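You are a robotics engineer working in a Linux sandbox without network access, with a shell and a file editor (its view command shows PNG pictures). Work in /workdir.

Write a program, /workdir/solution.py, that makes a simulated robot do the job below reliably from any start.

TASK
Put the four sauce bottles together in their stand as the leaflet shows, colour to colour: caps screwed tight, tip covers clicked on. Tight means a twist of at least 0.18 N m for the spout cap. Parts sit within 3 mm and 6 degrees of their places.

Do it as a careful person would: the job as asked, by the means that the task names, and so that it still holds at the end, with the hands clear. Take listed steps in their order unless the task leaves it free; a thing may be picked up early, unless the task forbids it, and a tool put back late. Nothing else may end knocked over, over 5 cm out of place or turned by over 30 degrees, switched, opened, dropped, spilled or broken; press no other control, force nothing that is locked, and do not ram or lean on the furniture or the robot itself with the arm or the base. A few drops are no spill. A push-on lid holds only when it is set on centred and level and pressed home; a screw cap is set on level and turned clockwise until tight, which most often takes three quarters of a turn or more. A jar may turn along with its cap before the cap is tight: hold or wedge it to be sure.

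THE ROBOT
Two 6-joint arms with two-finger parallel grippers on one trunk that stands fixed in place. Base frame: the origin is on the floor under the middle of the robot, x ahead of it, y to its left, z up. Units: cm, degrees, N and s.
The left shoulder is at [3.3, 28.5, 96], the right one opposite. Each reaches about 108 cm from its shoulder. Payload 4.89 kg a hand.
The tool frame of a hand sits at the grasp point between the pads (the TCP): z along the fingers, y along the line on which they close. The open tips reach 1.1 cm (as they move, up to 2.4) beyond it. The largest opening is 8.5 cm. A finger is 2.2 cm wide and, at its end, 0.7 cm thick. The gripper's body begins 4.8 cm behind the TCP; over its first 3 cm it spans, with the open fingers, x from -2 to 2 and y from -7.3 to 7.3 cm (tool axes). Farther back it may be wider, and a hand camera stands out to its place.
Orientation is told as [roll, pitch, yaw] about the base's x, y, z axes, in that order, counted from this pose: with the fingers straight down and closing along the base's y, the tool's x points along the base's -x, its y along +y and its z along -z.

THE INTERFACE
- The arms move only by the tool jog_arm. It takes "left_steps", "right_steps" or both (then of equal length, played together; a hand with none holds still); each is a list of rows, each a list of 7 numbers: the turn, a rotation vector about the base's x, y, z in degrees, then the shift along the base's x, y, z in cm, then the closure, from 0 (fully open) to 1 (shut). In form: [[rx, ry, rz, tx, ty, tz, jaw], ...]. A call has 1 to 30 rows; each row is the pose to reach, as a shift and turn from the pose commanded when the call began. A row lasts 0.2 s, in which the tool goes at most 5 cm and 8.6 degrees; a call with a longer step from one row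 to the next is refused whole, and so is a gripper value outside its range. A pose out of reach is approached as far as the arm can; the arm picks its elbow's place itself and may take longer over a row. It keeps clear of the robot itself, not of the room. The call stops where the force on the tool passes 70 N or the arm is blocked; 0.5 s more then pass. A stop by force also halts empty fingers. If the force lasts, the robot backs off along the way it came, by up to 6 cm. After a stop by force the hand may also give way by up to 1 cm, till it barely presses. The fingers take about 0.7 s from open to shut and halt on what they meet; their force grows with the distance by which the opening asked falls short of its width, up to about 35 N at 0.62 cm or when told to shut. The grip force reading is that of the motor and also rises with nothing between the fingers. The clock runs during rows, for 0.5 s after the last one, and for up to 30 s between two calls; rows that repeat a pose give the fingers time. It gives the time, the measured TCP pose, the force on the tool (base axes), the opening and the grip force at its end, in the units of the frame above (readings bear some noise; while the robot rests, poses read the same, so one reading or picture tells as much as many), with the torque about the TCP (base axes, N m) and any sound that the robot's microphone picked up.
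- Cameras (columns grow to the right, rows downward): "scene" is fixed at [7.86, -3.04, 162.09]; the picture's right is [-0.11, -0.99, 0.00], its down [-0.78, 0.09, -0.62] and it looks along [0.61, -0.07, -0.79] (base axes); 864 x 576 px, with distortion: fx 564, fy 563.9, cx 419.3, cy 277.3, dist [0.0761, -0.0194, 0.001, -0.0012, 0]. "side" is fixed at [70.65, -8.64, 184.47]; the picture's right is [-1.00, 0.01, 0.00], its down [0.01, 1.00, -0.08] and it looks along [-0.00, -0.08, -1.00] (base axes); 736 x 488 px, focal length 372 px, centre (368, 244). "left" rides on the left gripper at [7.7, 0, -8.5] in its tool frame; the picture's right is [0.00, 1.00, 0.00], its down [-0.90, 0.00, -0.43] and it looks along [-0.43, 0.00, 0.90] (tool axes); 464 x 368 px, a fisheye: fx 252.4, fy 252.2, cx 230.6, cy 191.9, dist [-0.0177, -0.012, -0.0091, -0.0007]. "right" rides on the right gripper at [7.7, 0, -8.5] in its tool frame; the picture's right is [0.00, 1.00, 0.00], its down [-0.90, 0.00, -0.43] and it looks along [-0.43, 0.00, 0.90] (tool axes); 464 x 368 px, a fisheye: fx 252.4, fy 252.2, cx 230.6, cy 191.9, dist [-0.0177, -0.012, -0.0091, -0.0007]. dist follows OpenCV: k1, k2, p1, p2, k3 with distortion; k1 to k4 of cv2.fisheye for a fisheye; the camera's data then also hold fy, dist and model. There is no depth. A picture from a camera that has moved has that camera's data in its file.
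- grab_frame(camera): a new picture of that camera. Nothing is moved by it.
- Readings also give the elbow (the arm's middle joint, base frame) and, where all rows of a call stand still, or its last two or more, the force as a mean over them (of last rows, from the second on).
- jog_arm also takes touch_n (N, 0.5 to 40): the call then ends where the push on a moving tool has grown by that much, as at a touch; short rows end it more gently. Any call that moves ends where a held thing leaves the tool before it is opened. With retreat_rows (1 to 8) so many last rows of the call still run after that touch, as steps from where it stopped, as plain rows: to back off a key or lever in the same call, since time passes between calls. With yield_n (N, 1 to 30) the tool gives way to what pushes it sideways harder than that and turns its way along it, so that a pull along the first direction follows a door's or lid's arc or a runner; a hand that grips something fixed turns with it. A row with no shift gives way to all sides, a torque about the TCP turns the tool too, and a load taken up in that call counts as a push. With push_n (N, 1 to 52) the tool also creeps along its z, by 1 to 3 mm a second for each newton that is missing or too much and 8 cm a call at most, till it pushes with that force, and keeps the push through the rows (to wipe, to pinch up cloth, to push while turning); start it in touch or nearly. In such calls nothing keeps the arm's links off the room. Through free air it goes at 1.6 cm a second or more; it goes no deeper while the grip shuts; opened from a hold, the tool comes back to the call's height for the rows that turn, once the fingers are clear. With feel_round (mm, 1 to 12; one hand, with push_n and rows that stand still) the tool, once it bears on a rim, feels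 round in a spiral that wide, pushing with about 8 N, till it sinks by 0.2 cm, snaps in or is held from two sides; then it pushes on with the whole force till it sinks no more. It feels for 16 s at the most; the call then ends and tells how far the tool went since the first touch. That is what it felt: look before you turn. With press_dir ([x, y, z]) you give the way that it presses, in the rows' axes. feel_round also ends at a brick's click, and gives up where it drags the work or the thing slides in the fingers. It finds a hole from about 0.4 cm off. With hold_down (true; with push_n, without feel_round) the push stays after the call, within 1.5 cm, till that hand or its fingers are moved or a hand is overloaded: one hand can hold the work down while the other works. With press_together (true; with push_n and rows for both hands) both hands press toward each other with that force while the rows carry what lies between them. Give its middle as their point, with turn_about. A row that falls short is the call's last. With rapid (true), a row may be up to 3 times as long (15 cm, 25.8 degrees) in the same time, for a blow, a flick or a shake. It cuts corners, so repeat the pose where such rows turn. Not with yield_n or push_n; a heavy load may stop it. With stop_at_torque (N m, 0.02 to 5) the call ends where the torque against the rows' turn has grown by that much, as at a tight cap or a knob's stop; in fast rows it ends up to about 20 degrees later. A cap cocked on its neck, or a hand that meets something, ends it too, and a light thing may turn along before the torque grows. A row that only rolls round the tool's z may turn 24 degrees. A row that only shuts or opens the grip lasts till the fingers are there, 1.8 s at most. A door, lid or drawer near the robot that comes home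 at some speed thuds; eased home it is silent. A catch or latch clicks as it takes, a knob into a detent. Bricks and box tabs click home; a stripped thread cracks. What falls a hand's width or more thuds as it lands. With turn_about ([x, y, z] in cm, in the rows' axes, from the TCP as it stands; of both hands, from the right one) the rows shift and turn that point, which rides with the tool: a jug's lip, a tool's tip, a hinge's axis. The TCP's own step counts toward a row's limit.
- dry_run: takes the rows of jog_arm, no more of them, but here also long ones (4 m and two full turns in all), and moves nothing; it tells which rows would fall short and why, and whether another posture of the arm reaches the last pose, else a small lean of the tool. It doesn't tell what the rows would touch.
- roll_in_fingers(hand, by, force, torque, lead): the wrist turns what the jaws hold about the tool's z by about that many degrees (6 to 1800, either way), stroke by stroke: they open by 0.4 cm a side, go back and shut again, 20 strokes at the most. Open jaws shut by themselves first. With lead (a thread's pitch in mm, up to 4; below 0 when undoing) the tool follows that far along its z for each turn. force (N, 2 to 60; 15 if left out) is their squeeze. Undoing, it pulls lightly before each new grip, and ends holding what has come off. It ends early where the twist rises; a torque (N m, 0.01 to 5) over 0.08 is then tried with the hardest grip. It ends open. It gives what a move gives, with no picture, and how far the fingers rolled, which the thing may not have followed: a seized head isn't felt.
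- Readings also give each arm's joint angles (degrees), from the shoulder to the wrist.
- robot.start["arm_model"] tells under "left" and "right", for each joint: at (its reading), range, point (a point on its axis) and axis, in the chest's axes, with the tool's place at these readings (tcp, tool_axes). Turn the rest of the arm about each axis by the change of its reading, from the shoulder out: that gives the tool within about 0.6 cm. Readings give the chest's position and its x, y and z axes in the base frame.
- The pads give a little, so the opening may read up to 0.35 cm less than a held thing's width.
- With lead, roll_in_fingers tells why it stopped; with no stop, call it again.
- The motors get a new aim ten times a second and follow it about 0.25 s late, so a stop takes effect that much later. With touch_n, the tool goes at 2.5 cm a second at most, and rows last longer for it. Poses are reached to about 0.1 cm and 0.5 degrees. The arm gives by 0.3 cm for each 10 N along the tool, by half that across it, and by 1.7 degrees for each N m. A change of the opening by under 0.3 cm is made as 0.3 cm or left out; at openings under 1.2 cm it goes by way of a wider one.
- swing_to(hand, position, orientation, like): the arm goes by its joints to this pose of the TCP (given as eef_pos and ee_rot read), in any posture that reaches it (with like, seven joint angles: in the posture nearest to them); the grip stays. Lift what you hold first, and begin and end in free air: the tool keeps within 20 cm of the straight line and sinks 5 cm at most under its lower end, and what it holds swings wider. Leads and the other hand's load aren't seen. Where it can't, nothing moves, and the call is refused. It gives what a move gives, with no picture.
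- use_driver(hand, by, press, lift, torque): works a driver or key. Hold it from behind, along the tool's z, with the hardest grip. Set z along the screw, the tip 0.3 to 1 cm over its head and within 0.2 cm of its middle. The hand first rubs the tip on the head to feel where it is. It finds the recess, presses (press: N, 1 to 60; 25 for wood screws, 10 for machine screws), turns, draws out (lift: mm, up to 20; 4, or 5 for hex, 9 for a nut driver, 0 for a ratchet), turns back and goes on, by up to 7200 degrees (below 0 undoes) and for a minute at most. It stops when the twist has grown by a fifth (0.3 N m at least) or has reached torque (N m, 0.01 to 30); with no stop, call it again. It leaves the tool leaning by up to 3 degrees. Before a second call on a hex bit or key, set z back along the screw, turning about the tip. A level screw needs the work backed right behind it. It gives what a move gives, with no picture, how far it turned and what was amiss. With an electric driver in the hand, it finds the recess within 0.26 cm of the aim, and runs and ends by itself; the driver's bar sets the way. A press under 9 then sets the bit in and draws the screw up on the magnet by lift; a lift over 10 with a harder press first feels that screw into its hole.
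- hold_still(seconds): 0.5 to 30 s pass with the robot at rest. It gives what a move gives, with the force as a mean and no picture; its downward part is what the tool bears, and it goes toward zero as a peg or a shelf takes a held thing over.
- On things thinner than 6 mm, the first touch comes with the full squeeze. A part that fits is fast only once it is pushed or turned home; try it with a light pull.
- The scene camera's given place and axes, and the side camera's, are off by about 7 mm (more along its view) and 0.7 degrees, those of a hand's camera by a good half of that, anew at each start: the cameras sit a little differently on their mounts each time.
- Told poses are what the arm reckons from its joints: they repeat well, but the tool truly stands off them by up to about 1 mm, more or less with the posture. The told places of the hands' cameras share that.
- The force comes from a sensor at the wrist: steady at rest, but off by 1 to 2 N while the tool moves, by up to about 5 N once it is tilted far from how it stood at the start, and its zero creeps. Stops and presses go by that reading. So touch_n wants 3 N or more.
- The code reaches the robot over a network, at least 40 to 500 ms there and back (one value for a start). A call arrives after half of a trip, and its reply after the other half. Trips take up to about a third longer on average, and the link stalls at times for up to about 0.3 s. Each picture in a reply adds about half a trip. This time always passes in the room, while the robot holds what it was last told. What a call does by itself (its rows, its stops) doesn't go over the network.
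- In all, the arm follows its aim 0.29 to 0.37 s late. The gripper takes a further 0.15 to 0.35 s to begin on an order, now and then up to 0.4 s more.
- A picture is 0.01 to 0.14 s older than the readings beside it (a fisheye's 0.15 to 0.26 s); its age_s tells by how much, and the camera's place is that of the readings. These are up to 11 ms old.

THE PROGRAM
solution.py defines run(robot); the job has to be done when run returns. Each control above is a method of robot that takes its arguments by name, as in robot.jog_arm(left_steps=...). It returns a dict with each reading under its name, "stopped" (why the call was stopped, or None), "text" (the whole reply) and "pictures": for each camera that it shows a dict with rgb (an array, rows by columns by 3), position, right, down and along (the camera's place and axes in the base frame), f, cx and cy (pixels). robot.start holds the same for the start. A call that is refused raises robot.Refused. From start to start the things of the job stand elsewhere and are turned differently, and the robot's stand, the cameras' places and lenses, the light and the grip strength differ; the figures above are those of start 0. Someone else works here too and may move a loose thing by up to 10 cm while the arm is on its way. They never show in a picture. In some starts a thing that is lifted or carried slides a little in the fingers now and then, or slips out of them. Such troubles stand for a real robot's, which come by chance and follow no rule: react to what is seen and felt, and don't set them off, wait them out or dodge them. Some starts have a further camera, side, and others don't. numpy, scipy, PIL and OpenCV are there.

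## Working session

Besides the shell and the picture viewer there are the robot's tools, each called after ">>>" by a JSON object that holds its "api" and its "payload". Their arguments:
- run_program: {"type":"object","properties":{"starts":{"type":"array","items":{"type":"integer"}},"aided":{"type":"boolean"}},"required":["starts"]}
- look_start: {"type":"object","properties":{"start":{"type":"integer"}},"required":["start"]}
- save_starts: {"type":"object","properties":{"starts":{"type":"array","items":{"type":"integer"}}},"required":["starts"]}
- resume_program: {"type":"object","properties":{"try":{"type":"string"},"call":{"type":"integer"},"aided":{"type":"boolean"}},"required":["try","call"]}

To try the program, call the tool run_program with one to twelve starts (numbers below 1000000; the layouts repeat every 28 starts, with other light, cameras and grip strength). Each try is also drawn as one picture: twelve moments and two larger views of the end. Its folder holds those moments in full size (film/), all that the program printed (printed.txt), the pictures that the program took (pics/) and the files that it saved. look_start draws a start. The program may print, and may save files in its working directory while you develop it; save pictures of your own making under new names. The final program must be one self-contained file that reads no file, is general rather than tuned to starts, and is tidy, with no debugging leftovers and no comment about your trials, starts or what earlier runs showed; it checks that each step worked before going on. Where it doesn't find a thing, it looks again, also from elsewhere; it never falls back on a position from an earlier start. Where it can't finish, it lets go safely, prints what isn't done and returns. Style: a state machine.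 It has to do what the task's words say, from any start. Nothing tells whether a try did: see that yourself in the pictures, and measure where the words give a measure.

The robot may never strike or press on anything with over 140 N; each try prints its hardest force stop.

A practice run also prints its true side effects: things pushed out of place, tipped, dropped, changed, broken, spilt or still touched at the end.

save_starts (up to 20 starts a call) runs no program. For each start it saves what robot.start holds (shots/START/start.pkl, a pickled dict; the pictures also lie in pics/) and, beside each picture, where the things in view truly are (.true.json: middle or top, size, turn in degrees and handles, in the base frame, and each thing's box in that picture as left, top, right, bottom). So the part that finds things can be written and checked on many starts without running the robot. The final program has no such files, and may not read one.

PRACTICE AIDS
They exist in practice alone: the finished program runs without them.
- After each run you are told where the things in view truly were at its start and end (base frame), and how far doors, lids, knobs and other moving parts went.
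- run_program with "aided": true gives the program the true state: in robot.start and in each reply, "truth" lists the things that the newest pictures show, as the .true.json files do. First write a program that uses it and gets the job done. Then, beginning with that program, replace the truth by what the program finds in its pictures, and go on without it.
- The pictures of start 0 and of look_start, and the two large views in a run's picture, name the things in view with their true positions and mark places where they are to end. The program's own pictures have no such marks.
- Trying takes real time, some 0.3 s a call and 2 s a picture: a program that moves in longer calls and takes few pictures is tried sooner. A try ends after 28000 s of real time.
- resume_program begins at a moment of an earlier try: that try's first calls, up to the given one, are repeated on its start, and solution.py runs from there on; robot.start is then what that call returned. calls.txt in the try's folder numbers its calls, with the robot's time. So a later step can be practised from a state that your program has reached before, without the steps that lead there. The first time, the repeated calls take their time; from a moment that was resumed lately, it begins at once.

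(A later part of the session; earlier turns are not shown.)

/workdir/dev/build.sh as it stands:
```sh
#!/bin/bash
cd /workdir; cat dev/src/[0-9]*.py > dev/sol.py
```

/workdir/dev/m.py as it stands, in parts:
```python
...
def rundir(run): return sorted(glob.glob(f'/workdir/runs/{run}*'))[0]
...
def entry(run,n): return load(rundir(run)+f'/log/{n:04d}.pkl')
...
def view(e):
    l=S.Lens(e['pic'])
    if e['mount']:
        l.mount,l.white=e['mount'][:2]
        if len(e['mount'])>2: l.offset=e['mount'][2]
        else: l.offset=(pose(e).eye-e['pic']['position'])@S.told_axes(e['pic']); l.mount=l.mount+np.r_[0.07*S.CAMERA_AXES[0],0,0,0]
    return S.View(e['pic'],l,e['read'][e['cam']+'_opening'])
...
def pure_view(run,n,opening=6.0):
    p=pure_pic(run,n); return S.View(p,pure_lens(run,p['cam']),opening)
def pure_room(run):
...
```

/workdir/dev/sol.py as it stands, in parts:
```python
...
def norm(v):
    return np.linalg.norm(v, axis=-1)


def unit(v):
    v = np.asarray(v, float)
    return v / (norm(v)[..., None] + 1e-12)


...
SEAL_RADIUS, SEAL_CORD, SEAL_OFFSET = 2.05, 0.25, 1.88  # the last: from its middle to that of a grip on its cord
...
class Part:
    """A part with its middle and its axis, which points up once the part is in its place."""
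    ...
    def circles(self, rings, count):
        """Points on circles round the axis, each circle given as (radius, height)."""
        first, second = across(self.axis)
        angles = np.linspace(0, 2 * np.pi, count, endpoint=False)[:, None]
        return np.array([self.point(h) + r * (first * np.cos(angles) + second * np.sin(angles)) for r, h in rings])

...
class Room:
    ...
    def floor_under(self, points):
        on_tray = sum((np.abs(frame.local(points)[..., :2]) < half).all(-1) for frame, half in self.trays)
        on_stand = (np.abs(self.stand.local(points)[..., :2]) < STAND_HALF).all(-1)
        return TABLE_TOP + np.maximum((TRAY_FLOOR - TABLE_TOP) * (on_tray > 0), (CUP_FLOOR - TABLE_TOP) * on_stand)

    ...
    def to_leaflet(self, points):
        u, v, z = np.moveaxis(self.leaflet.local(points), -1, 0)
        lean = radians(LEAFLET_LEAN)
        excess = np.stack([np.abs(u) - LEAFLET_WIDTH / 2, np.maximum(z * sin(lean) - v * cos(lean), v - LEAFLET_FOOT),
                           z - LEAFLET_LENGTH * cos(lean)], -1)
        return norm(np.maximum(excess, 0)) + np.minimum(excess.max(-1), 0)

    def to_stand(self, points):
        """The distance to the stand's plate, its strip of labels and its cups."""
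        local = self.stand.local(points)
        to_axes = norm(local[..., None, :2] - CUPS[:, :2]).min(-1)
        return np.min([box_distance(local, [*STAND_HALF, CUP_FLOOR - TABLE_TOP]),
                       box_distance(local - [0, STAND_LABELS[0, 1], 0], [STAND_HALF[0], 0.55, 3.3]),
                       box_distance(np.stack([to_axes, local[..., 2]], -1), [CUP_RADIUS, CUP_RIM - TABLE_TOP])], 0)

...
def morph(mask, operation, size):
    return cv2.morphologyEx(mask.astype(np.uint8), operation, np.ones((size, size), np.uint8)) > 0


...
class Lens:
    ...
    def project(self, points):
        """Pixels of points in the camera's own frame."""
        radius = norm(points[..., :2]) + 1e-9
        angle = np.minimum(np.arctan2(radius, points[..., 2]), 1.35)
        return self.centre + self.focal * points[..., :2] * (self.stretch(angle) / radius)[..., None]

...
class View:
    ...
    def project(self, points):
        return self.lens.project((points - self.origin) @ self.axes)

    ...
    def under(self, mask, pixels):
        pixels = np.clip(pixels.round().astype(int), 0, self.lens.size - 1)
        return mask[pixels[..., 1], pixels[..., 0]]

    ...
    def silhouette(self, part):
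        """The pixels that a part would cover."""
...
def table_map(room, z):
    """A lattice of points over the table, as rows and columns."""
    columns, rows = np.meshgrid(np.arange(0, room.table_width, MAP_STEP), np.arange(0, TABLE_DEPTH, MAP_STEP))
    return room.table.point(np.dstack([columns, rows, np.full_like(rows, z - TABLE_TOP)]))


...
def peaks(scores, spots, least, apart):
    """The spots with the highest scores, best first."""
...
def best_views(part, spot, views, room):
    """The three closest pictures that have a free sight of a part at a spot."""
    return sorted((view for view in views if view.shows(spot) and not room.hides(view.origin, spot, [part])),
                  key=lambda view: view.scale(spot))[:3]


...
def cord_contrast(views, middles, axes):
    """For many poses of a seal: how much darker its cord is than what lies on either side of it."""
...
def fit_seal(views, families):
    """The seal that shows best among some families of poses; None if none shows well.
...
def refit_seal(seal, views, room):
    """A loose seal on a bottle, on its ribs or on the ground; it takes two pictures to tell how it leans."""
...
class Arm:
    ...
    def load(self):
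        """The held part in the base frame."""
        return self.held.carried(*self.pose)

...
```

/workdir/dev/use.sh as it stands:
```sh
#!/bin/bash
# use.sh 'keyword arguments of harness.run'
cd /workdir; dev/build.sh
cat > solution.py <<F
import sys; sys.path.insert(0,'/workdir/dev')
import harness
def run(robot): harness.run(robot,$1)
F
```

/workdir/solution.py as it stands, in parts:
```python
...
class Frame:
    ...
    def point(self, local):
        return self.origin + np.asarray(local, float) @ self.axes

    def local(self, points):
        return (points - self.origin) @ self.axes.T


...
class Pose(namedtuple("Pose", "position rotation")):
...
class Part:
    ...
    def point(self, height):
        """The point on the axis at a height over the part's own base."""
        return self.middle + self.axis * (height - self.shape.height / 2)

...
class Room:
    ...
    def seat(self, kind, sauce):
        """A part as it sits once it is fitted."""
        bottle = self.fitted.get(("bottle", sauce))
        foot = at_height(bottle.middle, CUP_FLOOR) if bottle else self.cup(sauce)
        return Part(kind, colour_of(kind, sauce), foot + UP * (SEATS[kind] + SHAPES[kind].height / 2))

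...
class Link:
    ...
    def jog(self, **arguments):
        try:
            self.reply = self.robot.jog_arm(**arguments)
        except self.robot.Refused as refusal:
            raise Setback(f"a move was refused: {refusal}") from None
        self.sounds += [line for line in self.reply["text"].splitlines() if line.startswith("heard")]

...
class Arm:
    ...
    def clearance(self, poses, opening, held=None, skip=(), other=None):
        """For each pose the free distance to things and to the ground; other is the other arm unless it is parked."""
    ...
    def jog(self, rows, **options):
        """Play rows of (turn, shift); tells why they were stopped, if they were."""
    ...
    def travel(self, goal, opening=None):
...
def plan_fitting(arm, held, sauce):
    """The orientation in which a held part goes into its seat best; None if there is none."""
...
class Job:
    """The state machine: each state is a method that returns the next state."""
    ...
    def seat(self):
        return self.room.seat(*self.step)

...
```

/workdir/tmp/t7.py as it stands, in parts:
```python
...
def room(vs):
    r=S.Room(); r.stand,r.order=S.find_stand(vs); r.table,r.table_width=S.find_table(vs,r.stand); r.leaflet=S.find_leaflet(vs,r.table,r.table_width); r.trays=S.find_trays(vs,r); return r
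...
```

```bash
cd /workdir/dev; cat > hk_drop.py <<'E'
"hook: let each part of KINDS fall near the stand once"
rng=np.random.default_rng(int(abs(job.link.reply['right_eef_pos'][0])*100)+SEED); done=set(); plain=S.Job.bring
def bring(self):
    if self.kind in KINDS and self.step not in done:
        done.add(self.step); arm=self.arm; rot=S.plan_fitting(arm,arm.held,self.sauce)
        for _ in range(20):
            c=room.stand.local(self.seat.middle); p=room.stand.point([c[0]+rng.uniform(-6,6),rng.uniform(-6.5,7),0]); p[2]=91+4*(self.kind in('cap','cover'))
            pose=S.Pose(p-rot@arm.held.middle,rot)
            if arm.clearance([pose],6,arm.held).min()>1: break
        arm.travel(pose); print('    injected drop',self.step,room.stand.local(p),flush=True)
        c=max(0,1-(arm.width+0.9)/8.53); arm.link.jog(**{arm.hand+'_steps':[[0,0,0,0,0,0,c]]*5+[[0,0,0,0,0,0,1.0]]*5})
    return plain(self)
S.Job.bring=bring
E
./use.sh "until='valve',hook='KINDS=[\"seal\"];SEED=0\n'+open('/workdir/dev/hk_drop.py').read()"; cat /workdir/solution.py
```

```text
import sys; sys.path.insert(0,'/workdir/dev')
import harness
def run(robot): harness.run(robot,until='valve',hook='KINDS=["seal"];SEED=0\n'+open('/workdir/dev/hk_drop.py').read())
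```

>>> {"api": "run_program", "payload": {"starts": [82,79], "aided": true}}

```text
start 82: the program ran to its end; ended at 2724 s after 812 calls; force stops 0; side effects: none; picture: runs/053_start82/film.png
truly, at the start (base frame, cm): bottle stand middle [76.7, 4.8, 74.4], turned -46.0 degrees; chocolate bottle middle [57.5, 28.3, 79.1], turned -45.0 degrees; neck seal middle [48.7, 26.6, 73.6], turned -45.0 degrees; drip valve middle [95.9, -41.1, 73.0], turned -66.0 degrees; caramel bottle middle [77.8, 22.4, 78.5], turned -76.0 degrees; neck seal middle [55.0, 20.2, 73.6], turned -45.0 degrees; drip valve middle [97.1, -16.9, 73.6], turned -45.0 degrees; berry bottle middle [47.1, 6.5, 78.5], turned 109.0 degrees; neck seal middle [47.2, 18.8, 73.6], turned -45.0 degrees; drip valve middle [73.8, -12.3, 73.0], turned 144.0 degrees; mint bottle middle [68.9, 27.5, 79.1], turned -43.0 degrees; neck seal middle [54.3, 12.4, 73.6], turned -45.0 degrees; drip valve middle [86.7, -29.4, 73.0], turned -131.0 degrees; spout cap middle [105.9, -8.1, 75.3], turned -45.0 degrees; tip cover middle [62.1, 1.0, 72.7], turned -28.0 degrees; spout cap middle [90.8, 5.7, 74.2], turned -42.0 degrees
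truly, at the end (base frame, cm): bottle stand middle [76.7, 4.8, 74.4], turned -46.0 degrees; chocolate bottle middle [69.9, 12.9, 79.5], turned -47.0 degrees; neck seal middle [71.2, 9.2, 75.2], turned -114.0 degrees; drip valve middle [95.9, -41.1, 73.0], turned -66.0 degrees; caramel bottle middle [74.8, 7.9, 79.5], turned -32.0 degrees; neck seal middle [70.0, 12.9, 84.6], turned 15.0 degrees; drip valve middle [97.1, -16.9, 73.6], turned -45.0 degrees; berry bottle middle [79.7, 2.7, 79.5], turned 120.0 degrees; neck seal middle [74.8, 7.9, 84.5], turned -153.0 degrees; drip valve middle [73.8, -12.3, 73.0], turned 144.0 degrees; mint bottle middle [84.6, -2.4, 79.5], turned -54.0 degrees; neck seal middle [71.9, 20.6, 74.3], turned -41.0 degrees; drip valve middle [86.7, -29.4, 73.0], turned -131.0 degrees; spout cap middle [105.9, -8.1, 75.3], turned -45.0 degrees; tip cover middle [62.1, 1.0, 72.7], turned -28.0 degrees; spout cap middle [91.7, 5.1, 73.7], turned -11.0 degrees
 yellow bottle t=84.5
    37 [77.9  22.41 78.5 ] tilt 0 az 0 left fit 0 lean 0
[58] red bottle t=131.9
    58 [47.15  6.52 78.5 ] tilt 0 az 0 right fit 0 lean 0
[79] green bottle t=178.3
    79 [68.97 27.45 79.1 ] tilt 0 az 0 right raise 1 lean 15
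    92 [64.74 -5.72 78.5 ] tilt 0 az 0 right fit 0 lean 0
[108] brown seal t=238.5
    108 [48.7  26.59 73.65] tilt 0 az 0 right fit 0 lean 0
    injected drop ('seal', 'brown') [-7.99  0.58 19.  ]
Setback in bring: the black seal has slipped.
[123] brown seal t=273.5
Setback in search: the black seal is nowhere to be seen.
[164] yellow seal t=444.1
    164 [55.07 20.21 73.65] tilt 0 az 0 right fit 0 lean 0
    injected drop ('seal', 'yellow') [ 0.35  1.3  19.  ]
Setback in bring: the black seal has slipped.
[183] yellow seal t=485.6
    188 search
    222 [47.25 18.8  73.65] tilt 0 az 0 right fit 0 lean 0
[252] red seal t=691.5
    252 [54.35 12.43 73.65] tilt 0 az 0 right fit 0 lean 0
    injected drop ('seal', 'red') [ 3.56  3.68 19.  ]
Setback in bring: the black seal has slipped.
[270] red seal t=738.0
    275 search
Setback in search: the black seal is nowhere to be seen.
[341] green seal t=1022.4
    341 [81.09  9.87 72.87] tilt 12 az 46 left fit 0 lean 10
Setback in pick_up: the fingers have closed to 0.0 cm on the black seal.
[359] green seal t=1075.0
    359 [80.63  8.88 73.15] tilt 19 az 50 left fit 0 lean 16
    injected drop ('seal', 'green') [ 5.26  6.93 19.  ]
    374 bring ['heard: thud'] None
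Setback in bring: the black seal has slipped.
[378] brown seal t=1126.3
    378 search
    410 [88.19 11.9  73.34] tilt 32 az -152 right fit 0 lean 32
Setback in pick_up: the fingers have closed to 0.4 cm on the black seal.
[433] brown seal t=1318.5
    433 [88.41 11.82 72.25] tilt 0 az 0 left fit 1 lean 0
[468] red seal t=1397.5
    468 search
    490 search
Setback in search: the black seal is nowhere to be seen.
[553] red seal t=1696.1
    553 search
Setback in search: the black seal is nowhere to be seen.
[619] green seal t=1949.3
    625 search
    651 [73.03  6.3  84.55] tilt 67 az 9 right move 0 lean 38
Setback in pick_up: the fingers have closed to 0.0 cm on the black seal.
[663] green seal t=2105.3
Setback in search: the black seal is nowhere to be seen.
[707] red seal t=2292.1
[709] green seal t=2295.1
    709 search
Setback in search: the black seal is nowhere to be seen.
[776] green seal t=2569.1
    776 search
[812] brown valve t=2724.2
stopped by harness
calls 812 t 2724.2 cpu 1020 setbacks 13

start 79: the program ran to its end; ended at 1508 s after 479 calls; force stops 0; side effects: sauce seal2 on the floor; picture: runs/053_start79/film.png
truly, at the start (base frame, cm): bottle stand middle [66.0, -7.0, 74.4], turned -45.0 degrees; chocolate bottle middle [46.7, 17.4, 79.1], turned -49.0 degrees; neck seal middle [37.8, 16.3, 73.6], turned -49.0 degrees; drip valve middle [52.8, -7.7, 73.0], turned 138.0 degrees; caramel bottle middle [78.7, 3.0, 78.5], turned -160.0 degrees; neck seal middle [43.6, 9.5, 73.6], turned -49.0 degrees; drip valve middle [86.5, -27.5, 73.6], turned -45.0 degrees; berry bottle middle [56.9, 12.1, 79.1], turned 127.0 degrees; neck seal middle [35.8, 8.6, 73.6], turned -49.0 degrees; drip valve middle [59.0, -23.6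, 73.0], turned -87.0 degrees; mint bottle middle [54.5, 19.8, 79.1], turned -49.0 degrees; neck seal middle [42.3, 1.7, 73.6], turned -49.0 degrees; drip valve middle [105.6, -34.8, 73.0], turned -41.0 degrees; spout cap middle [94.1, -49.0, 73.7], turned -65.0 degrees; tip cover middle [81.3, -48.1, 72.7], turned -157.0 degrees; spout cap middle [96.0, -26.5, 75.3], turned -45.0 degrees
truly, at the end (base frame, cm): bottle stand middle [66.0, -7.0, 74.4], turned -45.0 degrees; chocolate bottle middle [59.0, 1.2, 79.5], turned -51.0 degrees; neck seal middle [69.1, -9.0, 84.4], turned 135.0 degrees; drip valve middle [52.8, -7.7, 73.0], turned 138.0 degrees; caramel bottle middle [64.0, -3.9, 79.5], turned -145.0 degrees; neck seal middle [74.0, -14.0, 84.4], turned 28.0 degrees; drip valve middle [86.5, -27.5, 73.6], turned -45.0 degrees; berry bottle middle [69.0, -9.0, 79.5], turned 142.0 degrees; neck seal middle [-47.4, -98.3, 2.3], turned 37.0 degrees; drip valve middle [59.0, -23.6, 73.0], turned -87.0 degrees; mint bottle middle [74.0, -14.0, 79.5], turned -50.0 degrees; neck seal middle [59.0, 1.2, 84.4], turned 41.0 degrees; drip valve middle [105.6, -34.8, 73.0], turned -41.0 degrees; spout cap middle [94.1, -49.0, 73.7], turned -65.0 degrees; tip cover middle [81.3, -48.1, 72.7], turned -157.0 degrees; spout cap middle [96.0, -26.5, 75.3], turned -45.0 degrees
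[20] brown bottle t=44.5
    20 [46.73 17.31 79.1 ] tilt 0 az 0 right fit 0 lean 0
[36] yellow bottle t=94.8
    36 [78.69  2.98 78.5 ] tilt 0 az 0 right fit 0 lean 0
[51] red bottle t=128.3
    51 [56.92 12.06 79.1 ] tilt 0 az 0 right fit 0 lean 0
[67] green bottle t=163.7
    67 [54.49 19.77 79.1 ] tilt 0 az 0 right fit 0 lean 0
[84] brown seal t=201.8
    84 [37.75 16.25 73.65] tilt 0 az 0 right fit 0 lean 0
    injected drop ('seal', 'brown') [-15.55   4.93  19.  ]
    97 bring ['heard: thud'] None
Setback in bring: the black seal has slipped.
[101] brown seal t=244.3
    106 search
    125 [42.34  1.72 73.65] tilt 0 az 0 right fit 0 lean 0
[149] yellow seal t=373.6
    149 [35.76  8.61 73.65] tilt 0 az 0 right fit 0 lean 0
    injected drop ('seal', 'yellow') [-0.93 -0.19 19.  ]
    161 bring ['heard: thud, thud, thud'] None
Setback in bring: the black seal has slipped.
[165] yellow seal t=416.0
Setback in search: the black seal is nowhere to be seen.
[204] red seal t=594.2
    204 [43.63  9.44 73.65] tilt 0 az 0 right fit 0 lean 0
    injected drop ('seal', 'red') [ 7.68  1.51 19.  ]
Setback in bring: the black seal has slipped.
[221] red seal t=638.9
    226 search
    245 [57.14  9.07 73.76] tilt 19 az 127 right fit 0 lean 15
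[271] green seal t=773.0
    271 [76.05 -6.51 72.5 ] tilt 7 az -122 right fit 0 lean 0
    injected drop ('seal', 'green') [12.52  0.14 19.  ]
Setback in bring: the black seal has slipped.
[290] green seal t=822.0
    295 search
    314 [ 84.05 -17.64  72.85] tilt 0 az 0 right fit 1 lean 0
[338] yellow seal t=950.2
    338 search
    367 search
    386 [67.63 -7.44 84.07] tilt 71 az -17 right move 2 lean 21
Setback in pick_up: the black seal has moved.
[394] yellow seal t=1171.6
    394 search
    413 [55.72 -0.47 85.71] tilt 38 az 42 right fit 0 lean 38
    419 search
Setback in search: the black seal is nowhere to be seen.
[477] yellow seal t=1504.2
[479] brown valve t=1508.0
stopped by harness
calls 479 t 1508.0 cpu 414 setbacks 7
```

```bash
cd /workdir/dev; cp sol.py ../solution.py; cat > /workdir/tmp/s3.py <<'E'
import sys; sys.path.insert(0,'/workdir/dev')
from m import *
for R in sys.argv[1:]:
    last=set()
    for f in sorted(glob.glob(rundir(R)+'/log/[0-9]*.pkl')):
        e=pickle.load(open(f,'rb'))
        if not e['room'].stand: continue
        now={(tuple(t['centre']),t['tilt']) for t in e['truth'] or [] if 'seal' in t['name']}
        for c,t in now-last: print(R,e['tag'],c,t,e['room'].stand.local(np.array(c)))
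        last|=now
E
./py /workdir/tmp/s3.py 053_start82 053_start79; ls /workdir/runs/053_start82/log | grep -v job | tr '\n' ' ' | sed 's/.pkl//g'; echo;  ls /workdir/runs/053_start79/log | grep -v job| tr '\n' ' ' | sed 's/.pkl//g'
```

```text
053_start82 22 find_part brown bottle (47.2, 18.8, 73.6) 0 [-30.74 -11.68   1.6 ]
053_start82 22 find_part brown bottle (54.3, 12.4, 73.6) 0 [-21.21 -11.01   1.6 ]
053_start82 22 find_part brown bottle (48.7, 26.6, 73.6) 0 [-35.32  -5.19   1.6 ]
053_start82 22 find_part brown bottle (55.0, 20.2, 73.6) 0 [-26.34  -5.09   1.6 ]
053_start82 125 find_part brown seal (71.2, 9.2, 75.2) 77 [-7.08 -1.01  3.2 ]
053_start82 185 find_part yellow seal (81.0, 9.8, 72.8) 15 [-0.71  6.47  0.8 ]
053_start82 236 bring yellow seal (77.5, 9.4, 90.3) 0 [-2.85  3.67 18.3 ]
053_start82 248 check_fit yellow seal (74.8, 7.9, 84.5) 0 [-3.64  0.68 12.5 ]
053_start82 272 find_part red seal (71.9, 20.6, 74.3) 90 [-14.8    7.41   2.3 ]
053_start82 362 find_part green seal (80.6, 8.8, 73.0) 21 [-0.27  5.48  1.  ]
053_start82 381 search brown seal (88.6, 11.9, 72.2) 0 [ 3.05 13.4   0.2 ]
053_start82 440 find_part brown seal (88.4, 11.8, 72.2) 0 [ 2.99 13.18  0.2 ]
053_start82 452 bring brown seal (72.2, 15.1, 90.3) 0 [-10.63   3.81  18.3 ]
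053_start82 464 check_fit brown seal (70.0, 12.9, 84.6) 0 [-10.57   0.69  12.6 ]
053_start79 22 find_part brown bottle (42.3, 1.7, 73.6) 0 [-23.05 -10.54   1.6 ]
053_start79 22 find_part brown bottle (35.8, 8.6, 73.6) 0 [-32.53 -10.27   1.6 ]
053_start79 22 find_part brown bottle (37.8, 16.3, 73.6) 0 [-36.57  -3.42   1.6 ]
053_start79 22 find_part brown bottle (43.6, 9.5, 73.6) 0 [-27.66  -4.11   1.6 ]
053_start79 103 find_part brown seal (57.1, 9.1, 73.7) 23 [-17.73   5.14   1.7 ]
053_start79 138 bring brown seal (61.1, 3.1, 90.2) 0 [-10.66   3.72  18.2 ]
053_start79 149 check_fit brown seal (59.0, 1.2, 84.4) 0 [-10.8    0.89  12.4 ]
053_start79 167 find_part yellow seal (-47.4, -98.3, 2.3) 90 [ -15.85 -144.7   -69.7 ]
053_start79 223 find_part red seal (76.1, -6.3, 72.2) 180 [6.6  7.66 0.2 ]
053_start79 258 bring red seal (71.2, -7.0, 90.2) 5 [ 3.62  3.7  18.2 ]
053_start79 271 check_fit red seal (69.1, -9.0, 84.4) 0 [ 3.55  0.8  12.4 ]
053_start79 292 find_part green seal (84.1, -17.6, 72.8) 0 [20.24  5.31  0.8 ]
053_start79 326 bring green seal (76.1, -11.9, 90.3) 0 [10.55  3.69 18.3 ]
053_start79 338 check_fit green seal (74.0, -14.0, 84.4) 0 [10.55  0.72 12.4 ]
0005 0007 0009 0014 0016 0018 0020 0022 0024 0029 0037 0043 0045 0051 0058 0063 0065 0071 0079 0081 0083 0094 0096 0101 0108 0110 0112 0125 0128 0133 0135 0137 0142 0144 0146 0148 0150 0152 0154 0157 0159 0162 0167 0170 0172 0185 0188 0193 0195 0197 0202 0204 0206 0208 0210 0212 0214 0217 0219 0222 0225 0228 0230 0236 0248 0250 0252 0255 0258 0260 0272 0275 0279 0281 0283 0288 0290 0292 0294 0296 0298 0300 0303 0306 0310 0312 0314 0319 0321 0323 0325 0327 0329 0331 0334 0336 0339 0347 0349 0352 0362 0365 0367 0381 0383 0385 0390 0392 0394 0396 0398 0400 0402 0405 0407 0410 0417 0420 0427 0440 0443 0445 0452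 0464 0466 0468 0470 0472 0474 0479 0481 0483 0485 0487 0490 0495 0497 0499 0504 0506 0508 0510 0515 0518 0522 0524 0526 0531 0533 0535 0537 0539 0541 0543 0546 0548 0551 0558 0560 0562 0567 0569 0571 0573 0575 0577 0579 0581 0583 0588 0590 0592 0597 0599 0601 0603 0605 0607 0609 0612 0614 0617 0622 0625 0630 0632 0634 0639 0641 0643 0645 0647 0649 0651 0653 0655 0657 0669 0672 0676 0678 0680 0685 0687 0689 0691 0693 0695 0697 0700 0702 0705 0713 0715 0717 0722 0724 0726 0728 0730 0732 0734 0737 0740 0745 0747 0749 0754 0756 0758 0760 0762 0764 0766 0769 0771 0774 0781 0783 0785 0790 0792 0794 0796 0798 0800 0802 0805 0807 0810 
0005 0007 0009 0014 0016 0018 0020 0022 0024 0029 0036 0038 0040 0045 0051 0053 0055 0061 0067 0069 0071 0077 0084 0087 0089 0103 0106 0110 0112 0114 0119 0121 0123 0125 0128 0131 0133 0138 0149 0151 0154 0156 0167 0170 0174 0176 0178 0183 0185 0187 0189 0191 0193 0195 0198 0200 0202 0207 0210 0212 0223 0226 0230 0232 0234 0239 0241 0243 0245 0247 0250 0252 0258 0271 0273 0275 0278 0292 0295 0299 0301 0303 0308 0310 0312 0314 0316 0318 0320 0326 0338 0342 0344 0346 0351 0353 0355 0357 0359 0361 0363 0365 0367 0371 0373 0375 0380 0382 0384 0386 0388 0390 0392 0398 0400 0402 0407 0409 0411 0413 0415 0417 0419 0423 0425 0427 0432 0434 0436 0438 0440 0443 0447 0449 0451 0456 0458 0460 0462 0464 0466 0468 0471 0473 0475 
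```

```bash
cd /workdir/runs; for d in 04[2-9]* 05[0-2]*; do if ! grep -q injected $d/printed.txt; then echo "$d: $(grep -i 'slipped' $d/printed.txt | sed 's/Setback in //; s/ has slipped.//; s/: the//' | tr '\n' ';') => $(grep -c 'All four' $d/printed.txt)"; fi; done; cd ../dev; ./py m.py 053_start82 1 4 125 128 272 275 405 407 417 420
```

```text
042_start56: bring black seal; => 0
042_start58: bring red bottle;bring red bottle;pick_up black seal;pick_up black seal; => 0
042_start60:  => 1
042_start61: bring blue valve; => 0
042_start62:  => 1
042_start63:  => 1
042_start64:  => 1
042_start65: set_aside yellow cap; => 0
043_start67:  => 1
043_start68:  => 1
045_start71:  => 0
049_start56: bring black seal;set_aside brown cap; => 0
049_start58: bring black seal;set_aside green cap;bring brown cover;bring brown cover;bring red cover; => 0
049_start61:  => 1
049_start65: bring yellow bottle;set_aside red bottle;bring blue valve; => 1
050_start61:  => 0
051_start75:  => 1
051_start76:  => 1
051_start77:  => 1
051_start78:  => 1
052_start79:  => 0
052_start80: set_on brown bottle;pick_up green cap; => 1
052_start81:  => 1
052_start82: bring black seal;pick_up red cap; => 0
052_start83: bring brown bottle;bring red bottle;bring black seal; => 1
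052_start84: bring blue valve;bring red cap; => 1
```

View /workdir/tmp/a.png

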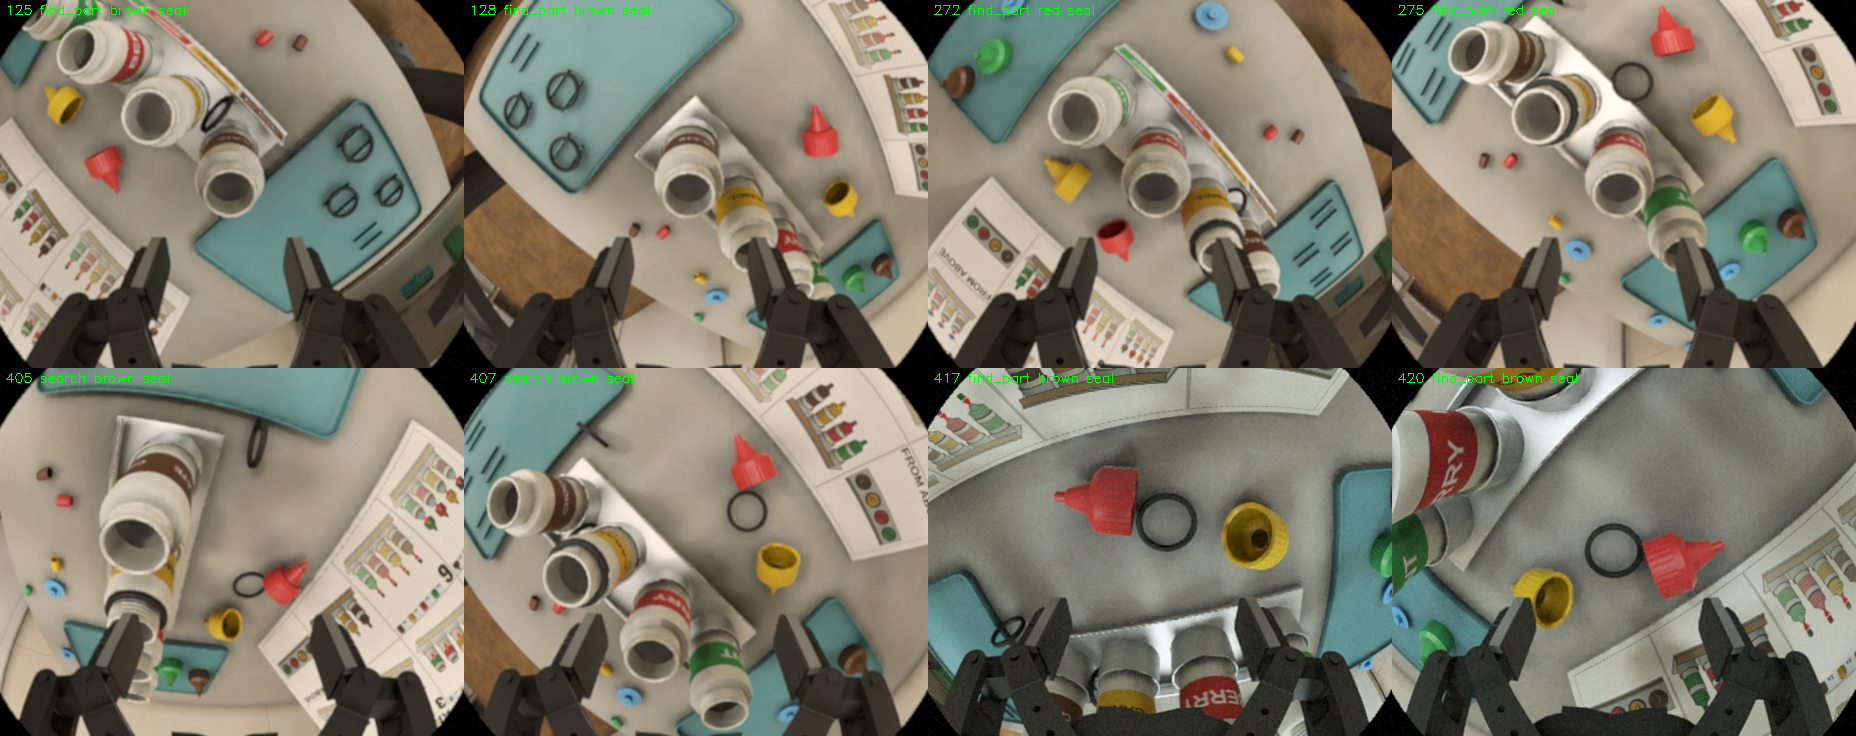

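```bash
cd /workdir/dev; cat > /workdir/tmp/s4.py <<'E'
import sys; sys.path.insert(0,'/workdir/dev')
from m import *
from sol import *
import time
def dark_lines(view, room):
    lines = cv2.morphologyEx(view.light, cv2.MORPH_BLACKHAT, np.ones((13, 13), np.uint8)) > 0.6
    known = sum((view.silhouette(part) for part in room.parts if part.kind == "seal"), ~view.open)
    return lines & (view.chroma < 0.12) & ~morph(known > 0, cv2.MORPH_DILATE, 5)
def share(seal, view, lines):
    if abs(unit(view.origin-seal.middle)@seal.axis)<0.25: return 0
    return view.under(lines, view.project(seal.circles([(SEAL_RADIUS, SEAL_CORD)], 48))).mean()
def test(views, room, truths):
    t0=time.time(); lines=[dark_lines(v,room) for v in views]; truths=np.array(truths)
    for level in (74.0,85.7):
        spots=table_map(room,level)
        dens=np.array([cv2.blur(v.under(m,v.project(spots)).astype('f4'),(25,25)) for v,m in zip(views,lines)])
        sc=np.sort(dens,0)[-2]*(room.to_leaflet(spots)>0)*((level<80)|(room.to_stand(spots)<11))
        for spot in peaks(sc,spots,0.07,3.0)[:12]:
            d=dens[:,norm(spots-spot)==0][:,0]; guess=Part('seal','black',spot)
            seen=best_views(guess,spot,[v for v,x in zip(views,d) if x>0.05],room)
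            seal=len(seen)>1 and fit_seal(seen,[(partial(poses_near,guess,seen[0]),(1.8,1.8,1.8,90,90),1)])
            sh=seal and np.sort([share(seal,v,m) for v,m in zip(views,lines)])[::-1][:4]
            if seal or norm(truths-spot).min()<3: print('  ',level,spot,'%.2f'%np.sort(d)[-2],len(seen),'d=%.1f'%norm(spot-truths).min(), seal and (seal.middle,round(seal.tilt),sh,'err %.2f'%norm(seal.middle-truths).min()))
    print('time %.0f'%(time.time()-t0),flush=True)
def cases():
    R='052_start82'; room=pure_room(R); room.loose=[p for p in room.loose if p.kind not in('bottle','seal')]
    for x in room.order: room.fitted['bottle',x]=room.seat('bottle',x)
    for x in room.order:
        if x!='green': room.fitted['seal',x]=room.seat('seal',x)
    yield R,[pure_view(R,n) for n in (417,420)],room,[[85.76,3.07,73.48]]
    for R,lo,hi,T in(('049_start56',222,225,[[61.9,-1.7,85.7]]),('049_start56',222,252,[[61.9,-1.7,85.7]]),('053_start82',125,162,[[71.2,9.2,75.2]]),
        ('053_start82',272,310,[[71.2,9.2,75.2],[81,9.8,72.8],[71.9,20.6,74.3]]),('053_start82',381,410,[[71.2,9.2,75.2],[88.6,11.9,72.2],[71.9,20.6,74.3]]),
        ('053_start82',622,651,[[71.2,9.2,75.2],[71.9,20.6,74.3]]),('053_start82',669,705,[[71.2,9.2,75.2],[71.9,20.6,74.3]]),
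        ('053_start79',103,125,[[57.1,9.1,73.7]]),('053_start79',223,245,[[57.1,9.1,73.7],[76.1,-6.3,72.2]]),('053_start79',342,386,[[0,0,0]]),('053_start79',447,475,[[0,0,0]])):
        E=[entry(R,n) for n in range(lo,hi+1) if os.path.exists(rundir(R)+f'/log/{n:04d}.pkl')]; room=E[-1]['room']
        room.loose=[p for p in room.loose if p.kind!='seal' or abs(p.middle[2]-73.65)<0.01]
        yield f'{R} {lo}-{hi} {len(E)}',[view(e) for e in E],room,T
if __name__=='__main__':
    for i,(tag,V,room,T) in enumerate(cases()):
        if i%2==int(sys.argv[1]): print(tag,T); test(V,room,T)
E
(./py /workdir/tmp/s4.py 0 > /workdir/tmp/l1.txt 2>&1 & ./py /workdir/tmp/s4.py 1 > /workdir/tmp/l2.txt 2>&1; wait); cat /workdir/tmp/l1.txt /workdir/tmp/l2.txt | sed 's/array//g'
```

```text
052_start82 [[85.76, 3.07, 73.48]]
   74.0 [84.98  2.41 74.  ] 0.10 1 d=1.1 False
time 0
049_start56 222-252 13 [[61.9, -1.7, 85.7]]
   74.0 [70.06 -3.23 74.  ] 0.11 2 d=14.3 (([68.98, -5.2 , 73.44]), 86, ([0., 0., 0., 0.]), 'err 14.58')
   85.7 [62.99 -2.37 85.7 ] 0.23 3 d=1.3 (([61.94, -1.69, 85.68]), 17, ([0.73, 0.69, 0.58, 0.54]), 'err 0.04')
   85.7 [63.55 -5.48 85.7 ] 0.13 3 d=4.1 (([62.91, -3.91, 86.69]), 71, ([0.31, 0.12, 0.1 , 0.08]), 'err 2.63')
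   85.7 [60.59 -4.21 85.7 ] 0.11 3 d=2.8 None
   85.7 [60.59 -0.53 85.7 ] 0.10 3 d=1.8 (([61.94, -1.7 , 85.68]), 17, ([0.73, 0.69, 0.58, 0.52]), 'err 0.05')
   85.7 [64.13  0.45 85.7 ] 0.09 3 d=3.1 (([64.91, -1.06, 84.52]), 67, ([0.15, 0.12, 0.1 , 0.06]), 'err 3.30')
time 7
053_start82 272-310 15 [[71.2, 9.2, 75.2], [81, 9.8, 72.8], [71.9, 20.6, 74.3]]
   74.0 [72.32  9.4  74.  ] 0.49 3 d=1.7 (([71.25,  9.17, 75.26]), 76, ([0.9 , 0.62, 0.62, 0.62]), 'err 0.08')
   74.0 [71.63  6.42 74.  ] 0.31 3 d=3.1 (([70.99,  4.76, 74.28]), 74, ([0., 0., 0., 0.]), 'err 4.54')
   74.0 [69.36  8.68 74.  ] 0.29 3 d=2.3 (([66.91,  8.04, 75.8 ]), 101, ([0., 0., 0., 0.]), 'err 4.49')
   74.0 [71.71 20.14 74.  ] 0.20 3 d=0.6 (([71.93, 20.49, 74.42]), 91, ([0.98, 0.92, 0.79, 0.79]), 'err 0.16')
   74.0 [70.05 11.65 74.  ] 0.18 0 d=3.0 False
   74.0 [82.92 10.72 74.  ] 0.15 2 d=2.4 (([81.17,  9.71, 73.61]), 26, ([0.56, 0.5 , 0.25, 0.23]), 'err 0.83')
   85.7 [64.41  8.23 85.7 ] 0.16 2 d=12.5 (([64.25,  9.76, 87.42]), 116, ([0.04, 0.02, 0.02, 0.  ]), 'err 14.07')
time 17
053_start82 622-651 12 [[71.2, 9.2, 75.2], [71.9, 20.6, 74.3]]
   74.0 [72.32  9.4  74.  ] 0.40 3 d=1.7 (([71.16,  9.09, 75.32]), 105, ([0.81, 0.62, 0.62, 0.46]), 'err 0.17')
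   74.0 [71.63  6.42 74.  ] 0.27 3 d=3.1 (([70.84,  4.78, 74.6 ]), 71, ([0., 0., 0., 0.]), 'err 4.47')
   74.0 [69.36  8.68 74.  ] 0.25 3 d=2.3 (([69.02,  6.93, 73.15]), 100, ([0., 0., 0., 0.]), 'err 3.76')
   74.0 [71.85 20.28 74.  ] 0.19 3 d=0.4 (([71.92, 20.5 , 74.41]), 90, ([0.92, 0.77, 0.77, 0.62]), 'err 0.15')
   74.0 [70.33 11.65 74.  ] 0.17 0 d=2.9 False
   74.0 [62.54 14.87 74.  ] 0.14 3 d=10.4 (([63.89, 14.01, 73.95]), 47, ([0.21, 0.  , 0.  , 0.  ]), 'err 8.84')
   85.7 [70.39 -0.23 85.7 ] 0.09 3 d=14.1 (([69.25, -1.09, 86.26]), 40, ([0.33, 0.08, 0.06, 0.  ]), 'err 15.23')
   85.7 [68.95  4.86 85.7 ] 0.08 3 d=11.6 (([69.4 ,  4.74, 85.4 ]), 47, ([0.21, 0.12, 0.1 , 0.06]), 'err 11.28')
time 13
053_start79 103-125 9 [[57.1, 9.1, 73.7]]
   74.0 [56.59  9.09 74.  ] 0.16 2 d=0.6 (([57.13,  9.01, 73.51]), 20, ([1.  , 0.5 , 0.4 , 0.33]), 'err 0.21')
time 12
053_start79 342-386 19 [[0, 0, 0]]
   85.7 [62.51 -1.38 85.7 ] 0.09 2 d=106.1 (([62.46, -3.22, 86.4 ]), 57, ([0.08, 0.06, 0.06, 0.04]), 'err 106.66')
time 4
049_start56 222-225 2 [[61.9, -1.7, 85.7]]
   85.7 [61.15 -1.95 85.7 ] 0.12 2 d=0.8 (([61.97, -1.71, 85.72]), 17, ([0.73, 0.52]), 'err 0.08')
   85.7 [60.02 -4.77 85.7 ] 0.07 2 d=3.6 (([60.75, -3.49, 84.3 ]), 82, ([0.21, 0.  ]), 'err 2.55')
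time 3
053_start82 125-162 15 [[71.2, 9.2, 75.2]]
   74.0 [71.9   9.25 74.  ] 0.42 3 d=1.4 (([71.23,  9.21, 75.39]), 104, ([1.  , 0.62, 0.6 , 0.56]), 'err 0.19')
   74.0 [71.49  6.28 74.  ] 0.25 3 d=3.2 (([70.82,  5.01, 75.68]), 90, ([0.35, 0.23, 0.  , 0.  ]), 'err 4.23')
   74.0 [68.93  8.82 74.  ] 0.22 3 d=2.6 (([67.07,  8.9 , 74.19]), 90, ([0.23, 0.12, 0.  , 0.  ]), 'err 4.26')
   74.0 [91.32 -1.26 74.  ] 0.14 2 d=22.7 (([93.8 , -4.04, 72.76]), 36, ([0.06, 0.  , 0.  , 0.  ]), 'err 26.30')
   85.7 [64.26  9.22 85.7 ] 0.10 2 d=12.6 (([65.98, 11.11, 84.12]), 44, ([0.21, 0.12, 0.04, 0.02]), 'err 10.51')
   85.7 [71.53 -1.36 85.7 ] 0.09 3 d=14.9 (([73.72, -2.39, 86.4 ]), 103, ([0., 0., 0., 0.]), 'err 16.31')
time 12
053_start82 381-410 13 [[71.2, 9.2, 75.2], [88.6, 11.9, 72.2], [71.9, 20.6, 74.3]]
   74.0 [72.32  9.4  74.  ] 0.45 3 d=1.7 (([71.27,  9.22, 75.29]), 105, ([0.81, 0.65, 0.65, 0.48]), 'err 0.12')
   74.0 [69.36  8.68 74.  ] 0.27 3 d=2.3 (([68.58,  6.86, 74.77]), 104, ([0., 0., 0., 0.]), 'err 3.54')
   74.0 [70.33 11.65 74.  ] 0.20 0 d=2.9 False
   74.0 [71.57 20.28 74.  ] 0.19 3 d=0.5 (([71.95, 20.53, 74.26]), 90, ([0.94, 0.83, 0.65, 0.52]), 'err 0.10')
   85.7 [68.69  0.89 85.7 ] 0.12 3 d=13.6 (([68.86,  0.31, 85.19]), 41, ([0.12, 0.02, 0.  , 0.  ]), 'err 13.57')
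   85.7 [63.56  9.36 85.7 ] 0.12 2 d=13.0 (([66.01, 11.15, 84.08]), 44, ([0.21, 0.15, 0.04, 0.02]), 'err 10.47')
   85.7 [69.8   4.29 85.7 ] 0.09 2 d=11.7 (([69.97,  5.9 , 87.31]), 40, ([0., 0., 0., 0.]), 'err 12.61')
   85.7 [71.52 -1.07 85.7 ] 0.09 2 d=14.7 (([70.67, -0.58, 86.82]), 40, ([0., 0., 0., 0.]), 'err 15.20')
   85.7 [62.27 12.6  85.7 ] 0.09 2 d=14.2 (([61.92, 13.8 , 86.93]), 49, ([0., 0., 0., 0.]), 'err 15.65')
time 13
053_start82 669-705 15 [[71.2, 9.2, 75.2], [71.9, 20.6, 74.3]]
   74.0 [72.33  8.27 74.  ] 0.27 1 d=1.9 False
   74.0 [71.57 20.   74.  ] 0.21 3 d=0.7 (([71.98, 20.5 , 74.24]), 89, ([0.98, 0.96, 0.9 , 0.83]), 'err 0.14')
   74.0 [70.9  11.65 74.  ] 0.19 0 d=2.7 False
   74.0 [73.82 21.99 74.  ] 0.14 3 d=2.4 (([71.98, 20.5 , 74.25]), 91, ([0.98, 0.96, 0.92, 0.83]), 'err 0.14')
   74.0 [69.22  8.25 74.  ] 0.13 3 d=2.5 (([68.31,  7.59, 74.3 ]), 92, ([0.04, 0.02, 0.  , 0.  ]), 'err 3.43')
   85.7 [69.39  1.04 85.7 ] 0.11 3 d=13.4 (([69.96, -1.56, 86.99]), 40, ([0.06, 0.02, 0.  , 0.  ]), 'err 16.01')
   85.7 [71.67 -1.21 85.7 ] 0.09 2 d=14.8 (([73.58, -2.07, 86.06]), 76, ([0., 0., 0., 0.]), 'err 15.83')
time 15
053_start79 223-245 9 [[57.1, 9.1, 73.7], [76.1, -6.3, 72.2]]
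   74.0 [75.65 -6.64 74.  ] 0.25 3 d=1.9 (([76.08, -6.45, 72.2 ]), 9, ([1. , 1. , 1. , 0.5]), 'err 0.15')
   74.0 [73.53 -4.52 74.  ] 0.14 3 d=3.6 (([74.8 , -5.95, 73.93]), 76, ([0.62, 0.54, 0.44, 0.42]), 'err 2.20')
   74.0 [73.1  -8.33 74.  ] 0.13 3 d=4.0 (([73.51, -7.83, 74.27]), 72, ([0.25, 0.15, 0.12, 0.  ]), 'err 3.65')
   74.0 [77.34 -9.19 74.  ] 0.10 2 d=3.6 (([77.14, -8.36, 72.21]), 108, ([0.08, 0.08, 0.04, 0.  ]), 'err 2.30')
   74.0 [77.21 -3.96 74.  ] 0.08 3 d=3.2 (([76.35, -4.88, 73.81]), 65, ([0.4, 0. , 0. , 0. ]), 'err 2.16')
time 11
053_start79 447-475 13 [[0, 0, 0]]
time 4
```

```bash
cd /workdir/dev; cat > /workdir/tmp/s5.py <<'E'
import sys; sys.path.insert(0,'/workdir/dev')
from m import *
from sol import *
R='053_start82'; E=[entry(R,n) for n in (417,420,427)]; V=[view(e) for e in E]; room=E[0]['room']; p=E[0]['part']; print(p.middle,p.tilt,room.floor_under(p.middle))
for v in V: print(v.origin)
T=Part('seal','black',[88.6,11.9,72.25])
for vs in ([V[0]],[V[1]],[V[2]],V[:2],V):
    for g in (p,T):
        s=refit_seal(g,vs,room); print(len(vs),s and (s.middle,round(s.tilt),cord_contrast(vs,s.middle[None],s.axis[None])),'truth',cord_contrast(vs,T.middle[None],T.axis[None]))
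E
./py /workdir/tmp/s5.py
```

```text
[87.3  12.3  73.65] 0.00011459347208369784 72.0
[93.13 15.48 90.37]
[80.64 12.47 90.39]
[81.87 17.13 88.33]
1 None truth [0.53]
1 (array([88.6 , 11.93, 72.25]), 0, array([0.55])) truth [0.53]
1 (array([88.64, 11.94, 72.25]), 0, array([0.57])) truth [0.53]
1 (array([88.64, 11.94, 72.25]), 0, array([0.57])) truth [0.53]
1 (array([88.59, 11.84, 72.25]), 0, array([0.5])) truth [0.48]
1 (array([88.59, 11.84, 72.25]), 0, array([0.5])) truth [0.48]
2 (array([88.19, 11.9 , 73.34]), 32, array([0.28])) truth [0.53]
2 (array([88.62, 11.94, 72.25]), 0, array([0.55])) truth [0.53]
3 (array([87.85, 12.03, 73.85]), 51, array([0.27])) truth [0.51]
3 (array([88.61, 11.92, 72.25]), 0, array([0.52])) truth [0.51]
```

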